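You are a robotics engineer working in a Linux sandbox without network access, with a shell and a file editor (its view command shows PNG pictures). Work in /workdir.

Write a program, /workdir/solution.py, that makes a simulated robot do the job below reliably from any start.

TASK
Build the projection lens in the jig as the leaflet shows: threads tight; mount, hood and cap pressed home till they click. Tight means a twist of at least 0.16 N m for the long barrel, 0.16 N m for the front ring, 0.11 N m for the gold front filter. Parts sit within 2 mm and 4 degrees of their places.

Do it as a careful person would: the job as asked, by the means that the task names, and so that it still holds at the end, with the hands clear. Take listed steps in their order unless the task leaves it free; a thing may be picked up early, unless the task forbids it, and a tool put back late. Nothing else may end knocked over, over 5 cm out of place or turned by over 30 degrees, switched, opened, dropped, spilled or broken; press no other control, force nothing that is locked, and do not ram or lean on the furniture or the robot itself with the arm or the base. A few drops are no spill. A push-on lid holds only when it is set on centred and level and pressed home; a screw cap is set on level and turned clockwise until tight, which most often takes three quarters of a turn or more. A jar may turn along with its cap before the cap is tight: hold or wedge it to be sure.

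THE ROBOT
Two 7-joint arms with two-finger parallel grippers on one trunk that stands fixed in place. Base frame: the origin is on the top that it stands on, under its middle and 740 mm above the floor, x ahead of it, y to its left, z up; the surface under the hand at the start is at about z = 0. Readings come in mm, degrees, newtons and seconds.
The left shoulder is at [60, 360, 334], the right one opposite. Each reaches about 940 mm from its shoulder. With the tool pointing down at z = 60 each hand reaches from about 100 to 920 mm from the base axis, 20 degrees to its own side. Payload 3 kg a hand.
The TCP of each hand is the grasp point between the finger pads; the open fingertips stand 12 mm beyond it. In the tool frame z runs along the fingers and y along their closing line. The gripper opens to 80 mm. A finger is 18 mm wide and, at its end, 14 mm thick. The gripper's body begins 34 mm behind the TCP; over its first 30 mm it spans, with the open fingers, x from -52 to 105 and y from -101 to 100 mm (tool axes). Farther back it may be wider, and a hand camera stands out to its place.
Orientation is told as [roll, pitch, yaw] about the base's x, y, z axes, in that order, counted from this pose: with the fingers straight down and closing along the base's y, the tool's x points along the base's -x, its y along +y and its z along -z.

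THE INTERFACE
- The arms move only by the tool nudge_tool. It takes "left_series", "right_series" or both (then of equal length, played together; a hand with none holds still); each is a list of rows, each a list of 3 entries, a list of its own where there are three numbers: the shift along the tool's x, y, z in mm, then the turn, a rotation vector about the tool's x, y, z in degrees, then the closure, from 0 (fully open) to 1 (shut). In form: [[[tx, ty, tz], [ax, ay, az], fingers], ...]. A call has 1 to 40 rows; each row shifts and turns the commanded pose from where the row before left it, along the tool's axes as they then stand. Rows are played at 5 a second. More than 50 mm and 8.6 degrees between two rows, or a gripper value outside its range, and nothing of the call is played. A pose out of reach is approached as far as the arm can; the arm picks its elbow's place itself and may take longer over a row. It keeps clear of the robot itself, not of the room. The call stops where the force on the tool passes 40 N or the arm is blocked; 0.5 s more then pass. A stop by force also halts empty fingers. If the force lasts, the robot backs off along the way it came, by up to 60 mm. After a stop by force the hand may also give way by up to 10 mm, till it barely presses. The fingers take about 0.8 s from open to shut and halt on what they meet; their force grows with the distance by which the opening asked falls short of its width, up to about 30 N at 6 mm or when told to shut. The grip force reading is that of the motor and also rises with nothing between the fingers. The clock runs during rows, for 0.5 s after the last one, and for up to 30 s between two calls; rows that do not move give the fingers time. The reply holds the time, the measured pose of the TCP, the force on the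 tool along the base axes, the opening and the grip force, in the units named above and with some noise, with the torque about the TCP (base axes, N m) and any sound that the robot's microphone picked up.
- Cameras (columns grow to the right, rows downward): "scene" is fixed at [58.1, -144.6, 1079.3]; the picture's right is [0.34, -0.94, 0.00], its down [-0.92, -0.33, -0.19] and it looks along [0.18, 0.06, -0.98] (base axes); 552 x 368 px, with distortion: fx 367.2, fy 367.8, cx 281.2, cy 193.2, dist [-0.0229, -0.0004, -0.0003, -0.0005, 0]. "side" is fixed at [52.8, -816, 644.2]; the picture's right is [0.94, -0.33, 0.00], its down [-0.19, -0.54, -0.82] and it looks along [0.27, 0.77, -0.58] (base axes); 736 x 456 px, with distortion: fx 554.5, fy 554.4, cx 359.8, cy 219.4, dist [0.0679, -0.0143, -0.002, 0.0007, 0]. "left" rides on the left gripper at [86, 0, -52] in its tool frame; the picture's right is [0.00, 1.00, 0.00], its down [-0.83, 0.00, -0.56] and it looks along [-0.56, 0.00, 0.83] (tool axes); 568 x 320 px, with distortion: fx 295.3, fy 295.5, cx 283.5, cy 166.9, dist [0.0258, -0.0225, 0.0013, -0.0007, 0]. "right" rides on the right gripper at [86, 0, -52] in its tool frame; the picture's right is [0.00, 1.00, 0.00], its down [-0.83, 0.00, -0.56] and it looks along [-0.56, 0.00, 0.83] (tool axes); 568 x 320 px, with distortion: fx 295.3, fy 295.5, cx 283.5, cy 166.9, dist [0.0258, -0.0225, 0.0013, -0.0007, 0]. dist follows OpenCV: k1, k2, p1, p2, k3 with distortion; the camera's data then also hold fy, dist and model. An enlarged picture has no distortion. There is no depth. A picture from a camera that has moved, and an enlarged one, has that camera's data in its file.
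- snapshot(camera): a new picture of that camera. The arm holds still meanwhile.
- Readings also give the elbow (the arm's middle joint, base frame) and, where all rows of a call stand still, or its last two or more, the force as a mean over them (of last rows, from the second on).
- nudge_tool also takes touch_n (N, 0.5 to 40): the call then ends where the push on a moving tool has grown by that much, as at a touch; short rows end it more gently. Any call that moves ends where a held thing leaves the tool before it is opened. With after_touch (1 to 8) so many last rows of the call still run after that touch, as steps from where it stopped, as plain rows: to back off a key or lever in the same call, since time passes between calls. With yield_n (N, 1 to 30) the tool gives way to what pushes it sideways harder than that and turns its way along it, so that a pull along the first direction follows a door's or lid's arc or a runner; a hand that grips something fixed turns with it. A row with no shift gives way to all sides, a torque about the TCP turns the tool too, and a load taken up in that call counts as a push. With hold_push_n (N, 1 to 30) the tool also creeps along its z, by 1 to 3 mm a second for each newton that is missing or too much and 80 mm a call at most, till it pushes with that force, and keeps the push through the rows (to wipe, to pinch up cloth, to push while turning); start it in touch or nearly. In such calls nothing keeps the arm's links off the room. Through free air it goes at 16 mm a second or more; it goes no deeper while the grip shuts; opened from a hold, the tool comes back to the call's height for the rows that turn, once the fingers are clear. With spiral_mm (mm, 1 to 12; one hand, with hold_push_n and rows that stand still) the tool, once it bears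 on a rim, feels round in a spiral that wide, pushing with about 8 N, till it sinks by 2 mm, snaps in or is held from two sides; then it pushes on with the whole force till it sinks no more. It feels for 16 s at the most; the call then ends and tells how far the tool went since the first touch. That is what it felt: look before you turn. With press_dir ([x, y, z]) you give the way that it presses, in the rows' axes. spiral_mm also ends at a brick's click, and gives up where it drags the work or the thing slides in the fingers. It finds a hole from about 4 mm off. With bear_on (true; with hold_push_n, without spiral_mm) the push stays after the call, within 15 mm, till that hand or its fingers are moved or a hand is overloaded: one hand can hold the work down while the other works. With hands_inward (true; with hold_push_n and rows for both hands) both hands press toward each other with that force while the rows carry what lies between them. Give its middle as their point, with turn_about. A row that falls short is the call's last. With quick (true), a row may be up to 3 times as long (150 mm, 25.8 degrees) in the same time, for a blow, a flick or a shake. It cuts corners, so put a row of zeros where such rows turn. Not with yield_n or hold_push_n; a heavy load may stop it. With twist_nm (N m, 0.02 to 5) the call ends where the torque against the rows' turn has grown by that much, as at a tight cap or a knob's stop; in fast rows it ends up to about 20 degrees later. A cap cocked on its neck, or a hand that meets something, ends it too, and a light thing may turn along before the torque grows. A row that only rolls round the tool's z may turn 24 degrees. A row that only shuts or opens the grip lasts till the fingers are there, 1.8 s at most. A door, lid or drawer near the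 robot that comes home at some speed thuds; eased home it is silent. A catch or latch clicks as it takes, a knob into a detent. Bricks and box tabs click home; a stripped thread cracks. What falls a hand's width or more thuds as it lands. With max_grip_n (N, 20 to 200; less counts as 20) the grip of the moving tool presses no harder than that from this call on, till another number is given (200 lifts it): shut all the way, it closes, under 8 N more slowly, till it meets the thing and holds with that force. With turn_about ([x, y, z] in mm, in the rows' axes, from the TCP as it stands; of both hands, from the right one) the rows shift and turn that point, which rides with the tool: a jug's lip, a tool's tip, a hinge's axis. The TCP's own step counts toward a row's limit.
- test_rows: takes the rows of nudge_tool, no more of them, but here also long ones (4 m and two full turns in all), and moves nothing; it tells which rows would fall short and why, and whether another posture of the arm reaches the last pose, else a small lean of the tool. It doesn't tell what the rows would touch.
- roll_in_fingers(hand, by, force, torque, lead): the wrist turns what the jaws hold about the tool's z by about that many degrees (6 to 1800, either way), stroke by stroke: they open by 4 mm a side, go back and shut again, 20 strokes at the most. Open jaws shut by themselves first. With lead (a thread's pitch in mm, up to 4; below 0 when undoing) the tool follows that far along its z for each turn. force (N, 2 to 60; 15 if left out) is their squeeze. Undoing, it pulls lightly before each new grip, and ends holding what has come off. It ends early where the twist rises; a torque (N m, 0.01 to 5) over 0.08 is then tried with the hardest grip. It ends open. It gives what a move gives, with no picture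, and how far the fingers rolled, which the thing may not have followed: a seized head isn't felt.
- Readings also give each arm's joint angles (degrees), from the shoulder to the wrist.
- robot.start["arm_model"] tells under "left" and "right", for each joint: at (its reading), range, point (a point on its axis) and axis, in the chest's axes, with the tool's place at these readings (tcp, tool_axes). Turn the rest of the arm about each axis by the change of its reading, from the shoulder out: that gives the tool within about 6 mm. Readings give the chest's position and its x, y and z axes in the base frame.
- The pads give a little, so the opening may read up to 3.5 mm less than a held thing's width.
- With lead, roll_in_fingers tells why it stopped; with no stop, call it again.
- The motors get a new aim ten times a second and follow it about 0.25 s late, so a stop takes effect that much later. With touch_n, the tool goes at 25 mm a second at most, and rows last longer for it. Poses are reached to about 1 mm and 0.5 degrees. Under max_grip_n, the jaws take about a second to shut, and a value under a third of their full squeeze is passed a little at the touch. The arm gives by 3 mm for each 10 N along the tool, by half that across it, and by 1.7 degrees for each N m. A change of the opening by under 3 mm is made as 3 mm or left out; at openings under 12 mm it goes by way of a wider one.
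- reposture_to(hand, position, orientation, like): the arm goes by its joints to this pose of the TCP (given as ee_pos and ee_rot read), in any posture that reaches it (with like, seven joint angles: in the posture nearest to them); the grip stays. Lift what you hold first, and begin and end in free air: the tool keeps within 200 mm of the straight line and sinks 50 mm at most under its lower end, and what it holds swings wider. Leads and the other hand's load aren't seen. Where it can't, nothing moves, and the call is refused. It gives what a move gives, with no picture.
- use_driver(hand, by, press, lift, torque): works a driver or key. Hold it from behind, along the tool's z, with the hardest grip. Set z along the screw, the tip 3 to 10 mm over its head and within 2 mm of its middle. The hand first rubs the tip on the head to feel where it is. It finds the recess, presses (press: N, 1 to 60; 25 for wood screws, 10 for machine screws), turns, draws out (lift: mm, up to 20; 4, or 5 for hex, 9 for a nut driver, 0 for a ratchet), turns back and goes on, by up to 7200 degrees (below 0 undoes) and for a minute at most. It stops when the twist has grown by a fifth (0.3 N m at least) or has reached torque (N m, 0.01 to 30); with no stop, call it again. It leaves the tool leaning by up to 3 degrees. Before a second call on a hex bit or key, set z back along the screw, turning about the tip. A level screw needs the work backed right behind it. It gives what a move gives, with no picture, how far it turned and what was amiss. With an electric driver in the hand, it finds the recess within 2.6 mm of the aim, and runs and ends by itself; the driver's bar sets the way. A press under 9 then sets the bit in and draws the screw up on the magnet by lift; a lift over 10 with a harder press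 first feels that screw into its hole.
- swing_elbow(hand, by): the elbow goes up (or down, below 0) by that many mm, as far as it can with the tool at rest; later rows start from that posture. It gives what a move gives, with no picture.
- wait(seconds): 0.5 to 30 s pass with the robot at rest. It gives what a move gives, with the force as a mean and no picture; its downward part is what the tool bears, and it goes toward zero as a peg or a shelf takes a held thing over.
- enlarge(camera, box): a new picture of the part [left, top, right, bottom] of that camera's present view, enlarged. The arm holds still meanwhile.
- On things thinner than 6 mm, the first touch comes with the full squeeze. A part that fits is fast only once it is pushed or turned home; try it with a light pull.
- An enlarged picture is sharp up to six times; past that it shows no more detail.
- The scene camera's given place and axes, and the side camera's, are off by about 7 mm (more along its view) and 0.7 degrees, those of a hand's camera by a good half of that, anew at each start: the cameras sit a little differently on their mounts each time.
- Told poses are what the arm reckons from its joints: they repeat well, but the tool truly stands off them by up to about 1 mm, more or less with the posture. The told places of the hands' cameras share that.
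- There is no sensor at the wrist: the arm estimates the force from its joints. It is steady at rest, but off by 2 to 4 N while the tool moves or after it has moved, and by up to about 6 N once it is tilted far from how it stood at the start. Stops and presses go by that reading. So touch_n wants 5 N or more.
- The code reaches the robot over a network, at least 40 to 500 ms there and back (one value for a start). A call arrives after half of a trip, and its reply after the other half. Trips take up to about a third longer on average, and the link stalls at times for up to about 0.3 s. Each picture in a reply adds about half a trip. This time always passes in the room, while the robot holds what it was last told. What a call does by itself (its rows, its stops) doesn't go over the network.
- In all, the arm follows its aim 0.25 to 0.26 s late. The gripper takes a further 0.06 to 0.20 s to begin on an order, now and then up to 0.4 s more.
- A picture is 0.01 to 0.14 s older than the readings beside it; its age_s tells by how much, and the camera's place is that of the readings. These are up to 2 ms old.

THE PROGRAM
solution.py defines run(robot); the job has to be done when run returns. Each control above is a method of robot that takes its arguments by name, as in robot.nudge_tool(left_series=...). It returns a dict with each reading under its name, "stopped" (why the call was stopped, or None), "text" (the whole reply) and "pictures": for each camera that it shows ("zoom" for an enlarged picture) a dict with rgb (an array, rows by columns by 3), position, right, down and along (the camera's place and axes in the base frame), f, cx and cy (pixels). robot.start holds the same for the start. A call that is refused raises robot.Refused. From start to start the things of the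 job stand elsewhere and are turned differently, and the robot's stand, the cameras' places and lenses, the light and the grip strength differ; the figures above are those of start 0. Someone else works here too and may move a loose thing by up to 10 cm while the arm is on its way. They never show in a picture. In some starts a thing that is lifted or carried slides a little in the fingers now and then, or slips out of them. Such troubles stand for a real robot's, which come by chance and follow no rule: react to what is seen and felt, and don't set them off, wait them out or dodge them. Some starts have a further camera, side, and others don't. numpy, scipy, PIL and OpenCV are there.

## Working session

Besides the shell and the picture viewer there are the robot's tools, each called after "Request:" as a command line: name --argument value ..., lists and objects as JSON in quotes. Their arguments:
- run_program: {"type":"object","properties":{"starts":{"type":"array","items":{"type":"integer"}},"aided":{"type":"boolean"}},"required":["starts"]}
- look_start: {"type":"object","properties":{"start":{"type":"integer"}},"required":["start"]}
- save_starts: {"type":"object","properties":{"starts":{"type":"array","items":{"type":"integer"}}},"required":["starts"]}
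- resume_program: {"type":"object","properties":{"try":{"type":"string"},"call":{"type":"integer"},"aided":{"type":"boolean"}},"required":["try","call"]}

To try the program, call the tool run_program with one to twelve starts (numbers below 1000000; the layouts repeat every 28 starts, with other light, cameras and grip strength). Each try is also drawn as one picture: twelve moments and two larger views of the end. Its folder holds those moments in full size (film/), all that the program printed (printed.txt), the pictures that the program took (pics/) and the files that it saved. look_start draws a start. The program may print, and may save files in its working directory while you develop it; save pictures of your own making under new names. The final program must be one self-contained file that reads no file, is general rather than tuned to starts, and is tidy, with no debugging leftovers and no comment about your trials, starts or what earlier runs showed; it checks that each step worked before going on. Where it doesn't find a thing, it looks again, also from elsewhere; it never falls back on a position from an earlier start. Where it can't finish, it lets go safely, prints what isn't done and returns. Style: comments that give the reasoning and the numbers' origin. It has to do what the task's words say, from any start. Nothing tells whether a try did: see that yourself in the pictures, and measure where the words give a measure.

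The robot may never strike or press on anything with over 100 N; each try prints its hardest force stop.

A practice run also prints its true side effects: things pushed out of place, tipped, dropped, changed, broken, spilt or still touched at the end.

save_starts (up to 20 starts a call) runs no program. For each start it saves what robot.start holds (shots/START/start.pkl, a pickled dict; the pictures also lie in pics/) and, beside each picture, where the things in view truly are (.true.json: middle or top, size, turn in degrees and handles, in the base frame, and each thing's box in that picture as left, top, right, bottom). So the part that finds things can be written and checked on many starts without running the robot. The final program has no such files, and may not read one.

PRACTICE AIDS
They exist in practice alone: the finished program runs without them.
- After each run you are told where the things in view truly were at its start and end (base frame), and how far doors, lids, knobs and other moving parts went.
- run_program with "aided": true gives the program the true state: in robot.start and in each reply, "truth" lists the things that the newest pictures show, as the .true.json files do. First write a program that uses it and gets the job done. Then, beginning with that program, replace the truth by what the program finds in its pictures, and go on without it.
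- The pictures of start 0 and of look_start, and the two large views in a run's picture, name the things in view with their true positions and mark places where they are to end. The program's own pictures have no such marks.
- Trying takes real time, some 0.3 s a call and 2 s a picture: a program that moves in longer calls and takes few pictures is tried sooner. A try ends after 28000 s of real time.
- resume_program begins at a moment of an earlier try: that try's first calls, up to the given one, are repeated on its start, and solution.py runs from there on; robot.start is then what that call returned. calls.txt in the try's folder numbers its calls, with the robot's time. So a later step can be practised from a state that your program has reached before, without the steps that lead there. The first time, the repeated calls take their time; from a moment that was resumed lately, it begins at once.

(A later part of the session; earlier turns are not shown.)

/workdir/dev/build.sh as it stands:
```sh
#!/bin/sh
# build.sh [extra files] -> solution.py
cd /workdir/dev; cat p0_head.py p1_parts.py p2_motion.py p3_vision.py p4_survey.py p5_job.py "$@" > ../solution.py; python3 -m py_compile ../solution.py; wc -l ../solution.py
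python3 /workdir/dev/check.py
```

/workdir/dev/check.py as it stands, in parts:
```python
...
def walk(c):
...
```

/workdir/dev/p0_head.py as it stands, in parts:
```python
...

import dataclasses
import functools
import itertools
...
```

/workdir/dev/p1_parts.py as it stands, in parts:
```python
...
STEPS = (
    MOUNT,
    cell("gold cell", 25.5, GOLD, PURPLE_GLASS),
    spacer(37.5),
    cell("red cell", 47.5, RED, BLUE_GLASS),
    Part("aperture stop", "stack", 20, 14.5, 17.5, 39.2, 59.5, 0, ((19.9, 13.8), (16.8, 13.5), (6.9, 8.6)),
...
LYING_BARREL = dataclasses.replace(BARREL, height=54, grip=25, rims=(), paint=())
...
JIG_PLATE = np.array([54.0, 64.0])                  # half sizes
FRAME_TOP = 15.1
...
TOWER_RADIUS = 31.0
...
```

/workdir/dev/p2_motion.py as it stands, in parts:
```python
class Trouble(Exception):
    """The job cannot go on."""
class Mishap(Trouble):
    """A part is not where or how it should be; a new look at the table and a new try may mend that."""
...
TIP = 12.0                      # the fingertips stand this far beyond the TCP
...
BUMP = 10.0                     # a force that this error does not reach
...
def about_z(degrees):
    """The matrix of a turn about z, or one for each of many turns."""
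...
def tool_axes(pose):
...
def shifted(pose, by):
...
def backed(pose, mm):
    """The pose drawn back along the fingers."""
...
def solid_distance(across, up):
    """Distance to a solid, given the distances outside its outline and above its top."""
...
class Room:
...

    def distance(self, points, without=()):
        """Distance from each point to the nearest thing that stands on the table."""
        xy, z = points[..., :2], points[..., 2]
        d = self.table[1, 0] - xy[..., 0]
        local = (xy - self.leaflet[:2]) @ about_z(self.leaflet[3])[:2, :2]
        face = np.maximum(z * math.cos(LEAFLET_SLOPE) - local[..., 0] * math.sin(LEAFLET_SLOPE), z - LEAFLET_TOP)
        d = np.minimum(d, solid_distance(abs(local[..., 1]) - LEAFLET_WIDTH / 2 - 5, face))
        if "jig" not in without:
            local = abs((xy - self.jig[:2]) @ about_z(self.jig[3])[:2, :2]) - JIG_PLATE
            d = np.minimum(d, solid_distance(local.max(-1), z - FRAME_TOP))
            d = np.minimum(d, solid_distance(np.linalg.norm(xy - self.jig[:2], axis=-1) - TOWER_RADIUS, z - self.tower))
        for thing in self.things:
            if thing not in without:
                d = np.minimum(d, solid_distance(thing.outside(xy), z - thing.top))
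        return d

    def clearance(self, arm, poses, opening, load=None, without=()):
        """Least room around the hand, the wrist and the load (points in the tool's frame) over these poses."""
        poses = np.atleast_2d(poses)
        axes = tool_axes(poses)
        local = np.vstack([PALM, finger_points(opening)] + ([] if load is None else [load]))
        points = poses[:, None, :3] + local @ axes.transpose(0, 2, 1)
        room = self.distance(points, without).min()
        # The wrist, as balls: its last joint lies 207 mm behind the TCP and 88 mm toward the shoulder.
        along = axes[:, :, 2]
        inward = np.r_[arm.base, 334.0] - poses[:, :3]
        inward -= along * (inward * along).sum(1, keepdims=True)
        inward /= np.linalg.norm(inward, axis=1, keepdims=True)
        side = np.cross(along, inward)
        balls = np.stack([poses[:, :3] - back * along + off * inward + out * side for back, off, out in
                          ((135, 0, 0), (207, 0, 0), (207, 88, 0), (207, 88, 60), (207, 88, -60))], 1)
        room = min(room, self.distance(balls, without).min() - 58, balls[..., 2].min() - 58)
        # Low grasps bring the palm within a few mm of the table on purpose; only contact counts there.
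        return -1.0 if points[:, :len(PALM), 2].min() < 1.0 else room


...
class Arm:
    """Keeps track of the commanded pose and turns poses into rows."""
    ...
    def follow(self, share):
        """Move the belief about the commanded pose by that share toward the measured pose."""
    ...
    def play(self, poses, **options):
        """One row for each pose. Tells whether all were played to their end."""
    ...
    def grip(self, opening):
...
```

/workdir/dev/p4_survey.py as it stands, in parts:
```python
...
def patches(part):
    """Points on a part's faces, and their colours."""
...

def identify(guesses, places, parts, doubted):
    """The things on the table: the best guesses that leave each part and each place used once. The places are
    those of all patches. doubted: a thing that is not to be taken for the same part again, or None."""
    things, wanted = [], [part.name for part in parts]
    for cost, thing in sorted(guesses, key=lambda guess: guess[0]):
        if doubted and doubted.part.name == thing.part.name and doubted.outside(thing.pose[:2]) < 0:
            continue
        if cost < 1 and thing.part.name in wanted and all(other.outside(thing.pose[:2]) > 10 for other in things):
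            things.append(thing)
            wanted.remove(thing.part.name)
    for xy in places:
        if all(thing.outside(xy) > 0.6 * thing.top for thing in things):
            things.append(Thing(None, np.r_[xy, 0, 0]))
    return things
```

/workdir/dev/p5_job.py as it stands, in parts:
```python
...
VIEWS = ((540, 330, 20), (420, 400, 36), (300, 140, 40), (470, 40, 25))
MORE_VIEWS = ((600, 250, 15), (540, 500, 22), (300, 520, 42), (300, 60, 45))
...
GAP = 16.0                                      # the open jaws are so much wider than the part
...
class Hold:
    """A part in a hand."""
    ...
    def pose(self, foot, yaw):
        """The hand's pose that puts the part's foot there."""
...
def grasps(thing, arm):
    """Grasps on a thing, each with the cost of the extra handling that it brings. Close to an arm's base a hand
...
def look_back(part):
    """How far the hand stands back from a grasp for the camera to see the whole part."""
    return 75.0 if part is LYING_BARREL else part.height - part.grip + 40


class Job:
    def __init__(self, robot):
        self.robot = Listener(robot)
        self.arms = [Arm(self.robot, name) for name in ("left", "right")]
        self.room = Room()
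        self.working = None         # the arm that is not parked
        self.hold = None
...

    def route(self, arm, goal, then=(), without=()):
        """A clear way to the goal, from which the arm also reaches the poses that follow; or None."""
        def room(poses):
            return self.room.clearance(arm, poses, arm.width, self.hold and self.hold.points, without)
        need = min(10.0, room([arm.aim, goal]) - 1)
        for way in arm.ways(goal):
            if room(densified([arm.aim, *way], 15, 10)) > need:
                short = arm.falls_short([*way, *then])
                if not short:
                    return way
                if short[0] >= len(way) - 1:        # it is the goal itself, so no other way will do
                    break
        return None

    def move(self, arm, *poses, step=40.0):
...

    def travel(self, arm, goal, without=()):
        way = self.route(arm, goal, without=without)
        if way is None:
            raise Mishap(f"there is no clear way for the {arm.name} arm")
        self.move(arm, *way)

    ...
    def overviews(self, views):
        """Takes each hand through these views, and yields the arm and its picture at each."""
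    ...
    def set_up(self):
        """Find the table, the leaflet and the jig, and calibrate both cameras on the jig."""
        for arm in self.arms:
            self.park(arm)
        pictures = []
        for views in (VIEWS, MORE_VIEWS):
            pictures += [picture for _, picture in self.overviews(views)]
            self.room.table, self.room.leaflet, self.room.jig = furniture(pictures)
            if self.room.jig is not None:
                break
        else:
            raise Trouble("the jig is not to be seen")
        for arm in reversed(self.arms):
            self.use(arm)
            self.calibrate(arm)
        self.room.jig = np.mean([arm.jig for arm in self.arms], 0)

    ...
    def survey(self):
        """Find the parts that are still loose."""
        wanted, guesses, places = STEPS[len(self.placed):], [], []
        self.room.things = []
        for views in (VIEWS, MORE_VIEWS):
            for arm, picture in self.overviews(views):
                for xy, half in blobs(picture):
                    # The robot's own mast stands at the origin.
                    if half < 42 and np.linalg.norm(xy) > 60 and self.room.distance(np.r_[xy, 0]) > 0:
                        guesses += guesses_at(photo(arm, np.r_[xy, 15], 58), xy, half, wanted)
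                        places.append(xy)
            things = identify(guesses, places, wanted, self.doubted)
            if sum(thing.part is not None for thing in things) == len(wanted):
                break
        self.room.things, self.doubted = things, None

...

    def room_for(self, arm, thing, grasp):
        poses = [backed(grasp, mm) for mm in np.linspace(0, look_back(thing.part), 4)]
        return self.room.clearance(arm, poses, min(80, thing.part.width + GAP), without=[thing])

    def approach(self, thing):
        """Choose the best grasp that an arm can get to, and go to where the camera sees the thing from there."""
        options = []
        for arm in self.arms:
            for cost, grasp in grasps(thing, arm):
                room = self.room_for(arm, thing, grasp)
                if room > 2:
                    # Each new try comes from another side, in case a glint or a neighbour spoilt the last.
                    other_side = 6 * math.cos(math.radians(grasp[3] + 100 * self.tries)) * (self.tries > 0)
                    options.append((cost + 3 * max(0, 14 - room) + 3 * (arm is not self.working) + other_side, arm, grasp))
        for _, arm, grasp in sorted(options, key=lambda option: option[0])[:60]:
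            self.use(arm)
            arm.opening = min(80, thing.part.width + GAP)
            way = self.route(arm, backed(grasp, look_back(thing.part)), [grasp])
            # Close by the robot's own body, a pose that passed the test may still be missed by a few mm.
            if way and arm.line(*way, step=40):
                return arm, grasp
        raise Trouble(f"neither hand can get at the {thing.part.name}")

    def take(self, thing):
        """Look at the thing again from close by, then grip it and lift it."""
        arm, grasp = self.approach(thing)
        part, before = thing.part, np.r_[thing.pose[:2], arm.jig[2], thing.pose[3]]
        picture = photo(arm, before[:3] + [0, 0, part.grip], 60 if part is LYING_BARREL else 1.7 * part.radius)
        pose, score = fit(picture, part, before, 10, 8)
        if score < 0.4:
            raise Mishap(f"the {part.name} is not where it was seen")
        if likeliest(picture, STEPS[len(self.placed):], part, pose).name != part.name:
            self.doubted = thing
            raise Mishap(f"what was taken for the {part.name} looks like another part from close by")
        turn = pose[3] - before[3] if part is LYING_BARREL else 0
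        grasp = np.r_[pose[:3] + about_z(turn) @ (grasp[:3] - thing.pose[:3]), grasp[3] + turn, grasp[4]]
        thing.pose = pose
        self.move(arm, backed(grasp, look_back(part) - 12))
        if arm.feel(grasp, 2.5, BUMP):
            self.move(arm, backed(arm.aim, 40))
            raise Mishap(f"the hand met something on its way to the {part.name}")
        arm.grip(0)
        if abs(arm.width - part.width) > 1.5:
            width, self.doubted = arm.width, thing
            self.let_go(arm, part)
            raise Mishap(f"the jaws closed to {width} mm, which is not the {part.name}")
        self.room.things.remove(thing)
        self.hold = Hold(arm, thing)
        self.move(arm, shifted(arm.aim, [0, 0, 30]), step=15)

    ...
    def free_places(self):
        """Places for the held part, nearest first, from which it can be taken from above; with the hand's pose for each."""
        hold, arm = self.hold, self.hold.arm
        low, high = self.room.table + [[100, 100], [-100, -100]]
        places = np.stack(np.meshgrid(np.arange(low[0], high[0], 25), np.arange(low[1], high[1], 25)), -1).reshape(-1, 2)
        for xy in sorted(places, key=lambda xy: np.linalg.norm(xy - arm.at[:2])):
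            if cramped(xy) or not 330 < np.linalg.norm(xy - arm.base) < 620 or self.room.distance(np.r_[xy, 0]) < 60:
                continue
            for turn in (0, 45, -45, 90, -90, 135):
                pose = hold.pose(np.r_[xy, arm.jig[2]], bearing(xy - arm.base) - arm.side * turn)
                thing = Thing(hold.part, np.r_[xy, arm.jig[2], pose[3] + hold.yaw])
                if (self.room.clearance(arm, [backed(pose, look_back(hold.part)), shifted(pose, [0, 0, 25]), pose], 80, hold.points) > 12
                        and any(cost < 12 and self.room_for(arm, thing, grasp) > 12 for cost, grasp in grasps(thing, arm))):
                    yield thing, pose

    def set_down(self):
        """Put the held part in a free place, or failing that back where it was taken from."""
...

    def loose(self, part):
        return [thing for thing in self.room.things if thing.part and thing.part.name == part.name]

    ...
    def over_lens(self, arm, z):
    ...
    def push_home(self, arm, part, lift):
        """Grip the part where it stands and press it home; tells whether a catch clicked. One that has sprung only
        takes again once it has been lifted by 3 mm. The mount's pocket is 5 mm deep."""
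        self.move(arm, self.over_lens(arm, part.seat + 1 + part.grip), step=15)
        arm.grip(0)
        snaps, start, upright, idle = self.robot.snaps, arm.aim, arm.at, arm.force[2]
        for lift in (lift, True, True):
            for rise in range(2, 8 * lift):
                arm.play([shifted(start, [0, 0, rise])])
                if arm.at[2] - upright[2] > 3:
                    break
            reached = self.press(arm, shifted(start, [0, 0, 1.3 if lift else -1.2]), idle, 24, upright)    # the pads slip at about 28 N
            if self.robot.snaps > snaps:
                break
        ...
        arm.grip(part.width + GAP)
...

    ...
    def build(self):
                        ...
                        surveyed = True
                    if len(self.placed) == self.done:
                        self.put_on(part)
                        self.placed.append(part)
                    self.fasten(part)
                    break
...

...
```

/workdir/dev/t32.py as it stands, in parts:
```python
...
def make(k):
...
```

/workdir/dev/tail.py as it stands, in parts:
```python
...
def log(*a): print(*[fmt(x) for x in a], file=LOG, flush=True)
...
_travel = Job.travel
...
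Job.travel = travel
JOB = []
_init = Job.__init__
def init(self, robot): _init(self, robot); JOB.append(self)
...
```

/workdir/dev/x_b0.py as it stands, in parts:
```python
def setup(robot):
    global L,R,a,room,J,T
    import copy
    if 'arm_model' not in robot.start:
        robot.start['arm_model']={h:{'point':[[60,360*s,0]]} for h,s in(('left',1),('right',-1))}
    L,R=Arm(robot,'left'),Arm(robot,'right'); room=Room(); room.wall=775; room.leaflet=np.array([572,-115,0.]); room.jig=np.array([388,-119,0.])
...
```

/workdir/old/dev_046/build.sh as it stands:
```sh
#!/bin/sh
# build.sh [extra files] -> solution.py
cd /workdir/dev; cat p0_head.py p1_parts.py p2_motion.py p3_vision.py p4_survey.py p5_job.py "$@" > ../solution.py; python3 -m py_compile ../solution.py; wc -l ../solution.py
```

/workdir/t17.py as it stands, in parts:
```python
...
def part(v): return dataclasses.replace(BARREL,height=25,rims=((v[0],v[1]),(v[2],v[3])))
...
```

```bash
cd /workdir/dev; mkdir -p ../old/dev_053; cp p?_*.py tail.py ../old/dev_053/; python3 - <<'E'
def sub(f,*pairs):
    s=open(f).read()
    for a,b in pairs:
        assert s.count(a)==1,(f,a,s.count(a)); s=s.replace(a,b)
    open(f,'w').write(s)
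sub('p0_head.py',("import dataclasses\n","import copy\nimport dataclasses\n"))
sub('p2_motion.py',('''    def distance(self, points, without=()):
        """Distance from each point''','''    def at_turn(self, part):
        """The room as it will be when that part is due: the lens has grown and the earlier parts are gone."""
        names = [step.name for step in STEPS]
        turn = len(names) - 1 - names[::-1].index(part.name)
        room = copy.copy(self)
        room.tower = max((step.seat + step.height for step in STEPS[:turn]), default=0.0)
        room.things = [thing for thing in self.things if thing.part is None or thing.part.name in names[turn:]]
        return room

    def distance(self, points, without=()):
        """Distance from each point'''),
('''        if "jig" not in without:
            local = abs((xy - self.jig[:2]) @ about_z(self.jig[3])[:2, :2]) - JIG_PLATE
            d = np.minimum(d, solid_distance(local.max(-1), z - FRAME_TOP))
            d = np.minimum(d, solid_distance(np.linalg.norm(xy - self.jig[:2], axis=-1) - TOWER_RADIUS, z - self.tower))
        for thing in self.things:
            if thing not in without:
''','''        local = abs((xy - self.jig[:2]) @ about_z(self.jig[3])[:2, :2]) - JIG_PLATE
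        d = np.minimum(d, solid_distance(local.max(-1), z - FRAME_TOP))
        d = np.minimum(d, solid_distance(np.linalg.norm(xy - self.jig[:2], axis=-1) - TOWER_RADIUS, z - self.tower))
        for thing in self.things:
            if thing is not without:
'''),
("def distance(self, points, without=()):","def distance(self, points, without=None):"),
("load=None, without=()):","load=None, without=None):"))
sub('p4_survey.py',('''def identify(guesses, places, parts, doubted):
    """The things on the table: the best guesses that leave each part and each place used once. The places are
    those of all patches. doubted: a thing that is not to be taken for the same part again, or None."""''',
'''def identify(guesses, places, parts, worst, doubted):
    """The things at the places of the patches: the best guesses, up to the worst misfit, that use each part and
    each place once. doubted: a thing that is not to be taken for the same part again, or None."""'''),
("if cost < 1 and thing","if cost < worst and thing"))
sub('p5_job.py',
('''    return 75.0 if part is LYING_BARREL else part.height - part.grip + 40

''','''    return 75.0 if part is LYING_BARREL else part.height - part.grip + 40


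def room_for(room, arm, thing, grasp):
    """Least room around the open hand as it goes from that look to the grasp."""
    poses = [backed(grasp, mm) for mm in np.linspace(0, look_back(thing.part), 4)]
    return room.clearance(arm, poses, min(80, thing.part.width + GAP), without=thing)

'''),
('''    def room_for(self, arm, thing, grasp):
        poses = [backed(grasp, mm) for mm in np.linspace(0, look_back(thing.part), 4)]
        return self.room.clearance(arm, poses, min(80, thing.part.width + GAP), without=[thing])

''',''),
("room = self.room_for(arm, thing, grasp)","room = room_for(self.room, arm, thing, grasp)"),
("def route(self, arm, goal, then=(), without=()):","def route(self, arm, goal, then=()):"),
("self.hold and self.hold.points, without)","self.hold and self.hold.points)"),
('''    def travel(self, arm, goal, without=()):
        way = self.route(arm, goal, without=without)''','''    def travel(self, arm, goal):
        way = self.route(arm, goal)'''),
('''        for views in (VIEWS, MORE_VIEWS):
            for arm, picture in self.overviews(views):''','''        # Once the whole table has been seen, a part in poor light is better guessed at than given up.
        for views, worst in ((VIEWS, 1.0), (MORE_VIEWS, 1.4)):
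            for arm, picture in self.overviews(views):'''),
("identify(guesses, places, wanted, self.doubted)","identify(guesses, places, wanted, worst, self.doubted)"),
('raise Trouble(f"neither hand can get at','raise Mishap(f"neither hand can get at'),
('''        if arm.feel(grasp, 2.5, BUMP):
            self.move(arm, backed(arm.aim, 40))
            raise Mishap(f"the hand met something on its way to the {part.name}")''','''        if arm.feel(grasp, 2.5, BUMP) or np.linalg.norm(arm.at - grasp[:3]) > 3:
            arm.follow(1.0)
            self.move(arm, backed(arm.aim, 40))
            raise Mishap(f"the hand did not get down to the {part.name}")'''),
('''        hold, arm = self.hold, self.hold.arm
        low, high''','''        hold, arm = self.hold, self.hold.arm
        rooms = self.room, self.room.at_turn(hold.part)
        low, high'''),
('''                        and any(cost < 12 and self.room_for(arm, thing, grasp) > 12 for cost, grasp in grasps(thing, arm))):''',
'''                        and any(all(room_for(room, arm, thing, grasp) > 12 for room in rooms)
                                for cost, grasp in grasps(thing, arm) if cost < 12)):'''),
('''    def loose(self, part):''','''    def make_room(self):
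        """A part between the jig and the leaflet gets walled in as the lens grows, so it is moved out in time."""
        def rooms(room, thing):
            return (room_for(room, arm, thing, grasp) for arm in self.arms for _, grasp in grasps(thing, arm))

        for thing in [thing for thing in self.room.things if thing.part]:
            later = self.room.at_turn(thing.part)
            if not any(room > 7 for room in rooms(later, thing)):
                if max(rooms(self.room, thing), default=0) > max(0, *rooms(later, thing), 0) + 3:
                    self.take(thing)
                    self.set_down()

    def loose(self, part):'''),
('''        self.move(arm, self.over_lens(arm, part.seat + 1 + part.grip), step=15)
        arm.grip(0)''','''        rings = max((ring.seat + ring.height for ring in self.placed if ring.joint == "slide"), default=0)
        self.move(arm, self.over_lens(arm, max(part.seat + 1 + part.grip, rings + 3.5 + TIP)), step=15)     # they would slide
        arm.grip(0)'''),
('''                    if len(self.placed) == self.done:
''','''                    if len(self.placed) == self.done:
                        if self.tries < 3:      # it must not use up the tries of the part that is due
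                            self.make_room()
'''))
sub('tail.py',("def travel(self, arm, goal, without=()):\n    _travel(self, arm, goal, without)","def travel(self, arm, goal):\n    _travel(self, arm, goal)"),
("JOB = []\n","""_feel = Arm.feel
def feel(self, pose, step, force):
    out = _feel(self, pose, step, force)
    if not out and np.linalg.norm(self.at - pose[:3]) > 3: log('!! short', self.reply['text'][:900].replace('\\n', ' '))
    return out
Arm.feel = feel
JOB = []
"""),("> 2500","> 5000"))
E
grep -n "without" p5_job.py; ./build.sh tail.py
```

```text
68:    return room.clearance(arm, poses, min(80, thing.part.width + GAP), without=thing)
1442 ../solution.py
undefined set() set() unused []
```

```bash
cd /workdir/dev; python3 - <<'E'
s=open('p5_job.py').read()
a=s.index('        def rooms(room, thing):'); b=s.index('    def loose(self')
s=s[:a]+'''        for thing in [thing for thing in self.room.things if thing.part]:
            later = self.room.at_turn(thing.part)
            options = [(arm, thing, grasp) for arm in self.arms for _, grasp in grasps(thing, arm)]
            if not any(room_for(later, *option) > 7 for option in options):
                now, then = (max([0] + [room_for(room, *option) for option in options]) for room in (self.room, later))
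                if now > then + 3:
                    self.take(thing)
                    self.set_down()

'''+s[b:]
open('p5_job.py','w').write(s)
E
./build.sh tail.py; cd ..; cat > dev/t34.py <<'E'
import sys; sys.path.insert(0,'/workdir/dev')
exec(open('/workdir/dev/t32.py').read().split("if __name__")[0])
for k in sorted(L):
    job=make(k); out=[]; t=time.time()
    def take(thing):
        opts=[(c+3*max(0,14-room_for(job.room,a,thing,g)),a,g) for a in job.arms for c,g in grasps(thing,a) if room_for(job.room,a,thing,g)>2]
        c,a,g=min(opts,key=lambda o:o[0]); a.aim=g; a.at=g[:3]; a.axes=tool_axes(g); job.room.things.remove(thing); job.hold=Hold(a,thing); out.append(f'{thing.part.name} {thing.pose[:2]} {a.name} {g[3:]}')
    def set_down():
        th,pose=next(job.free_places()); job.room.things.append(th); job.hold=None; out.append(f'-> {th.pose[:2]}')
    job.take,job.set_down=take,set_down
    job.make_room(); n=len(out); job.make_room()
    print(k,'%.1fs'%(time.time()-t),out,len(out)-n)
E
python3 dev/t34.py | grep -v "\[\] 0"
```

```text
1441 ../solution.py
undefined set() set() unused []
5 3.1s ['focus ring [ 503. -149.] right [15.  0.]', '-> [ 374. -257.]'] 0
11 3.0s ['orange trim ring [452. -43.] right [15.  0.]', '-> [ 620. -355.]'] 0
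12 2.6s ['lens hood [ 478. -151.] right [15.  0.]', '-> [ 422. -351.]'] 0
15 3.2s ['orange trim ring [435. -23.] right [15.  0.]', '-> [ 597. -415.]'] 0
16 3.1s ['aperture ring [499.  83.] left [-15.   0.]', '-> [424. 329.]'] 0
18 2.9s ['lens hood [ 502. -124.] right [15.  0.]', '-> [ 447. -313.]'] 0
19 2.9s ['lens hood [507.  -7.] right [15.  0.]', '-> [372. 120.]'] 0
21 2.5s ['lens hood [ 501. -149.] right [30.  0.]', '-> [424.   8.]'] 0
26 3.7s ['aperture stop [450.  -6.] right [0. 0.]', '-> [ 597. -286.]'] 0
```

```bash
cd /workdir/dev; cat > x_pop.py <<'E'
_fasten = Job.fasten
def fasten(self, part):
    arm = self.working
    if part.name == 'focus ring' and self.robot.snaps - self.robot.pops == 1 and int(self.robot.start['left_ee_pos'][0] * 10) % 2:
        log('!! forced pop')
        self.move(arm, self.over_lens(arm, 113.5), step=15); arm.grip(0); a = arm.aim
        for d in (1, 2, 3, 4, 5):
            arm.play([shifted(a, [d, 0, 0])])
            if self.robot.snaps == self.robot.pops: break
        arm.play([a]); arm.grip(71); self.move(arm, shifted(a, [0, 0, 40]))
    _fasten(self, part)
Job.fasten = fasten
E
./build.sh tail.py x_pop.py
```

```text
1453 ../solution.py
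undefined set() set() unused []
```

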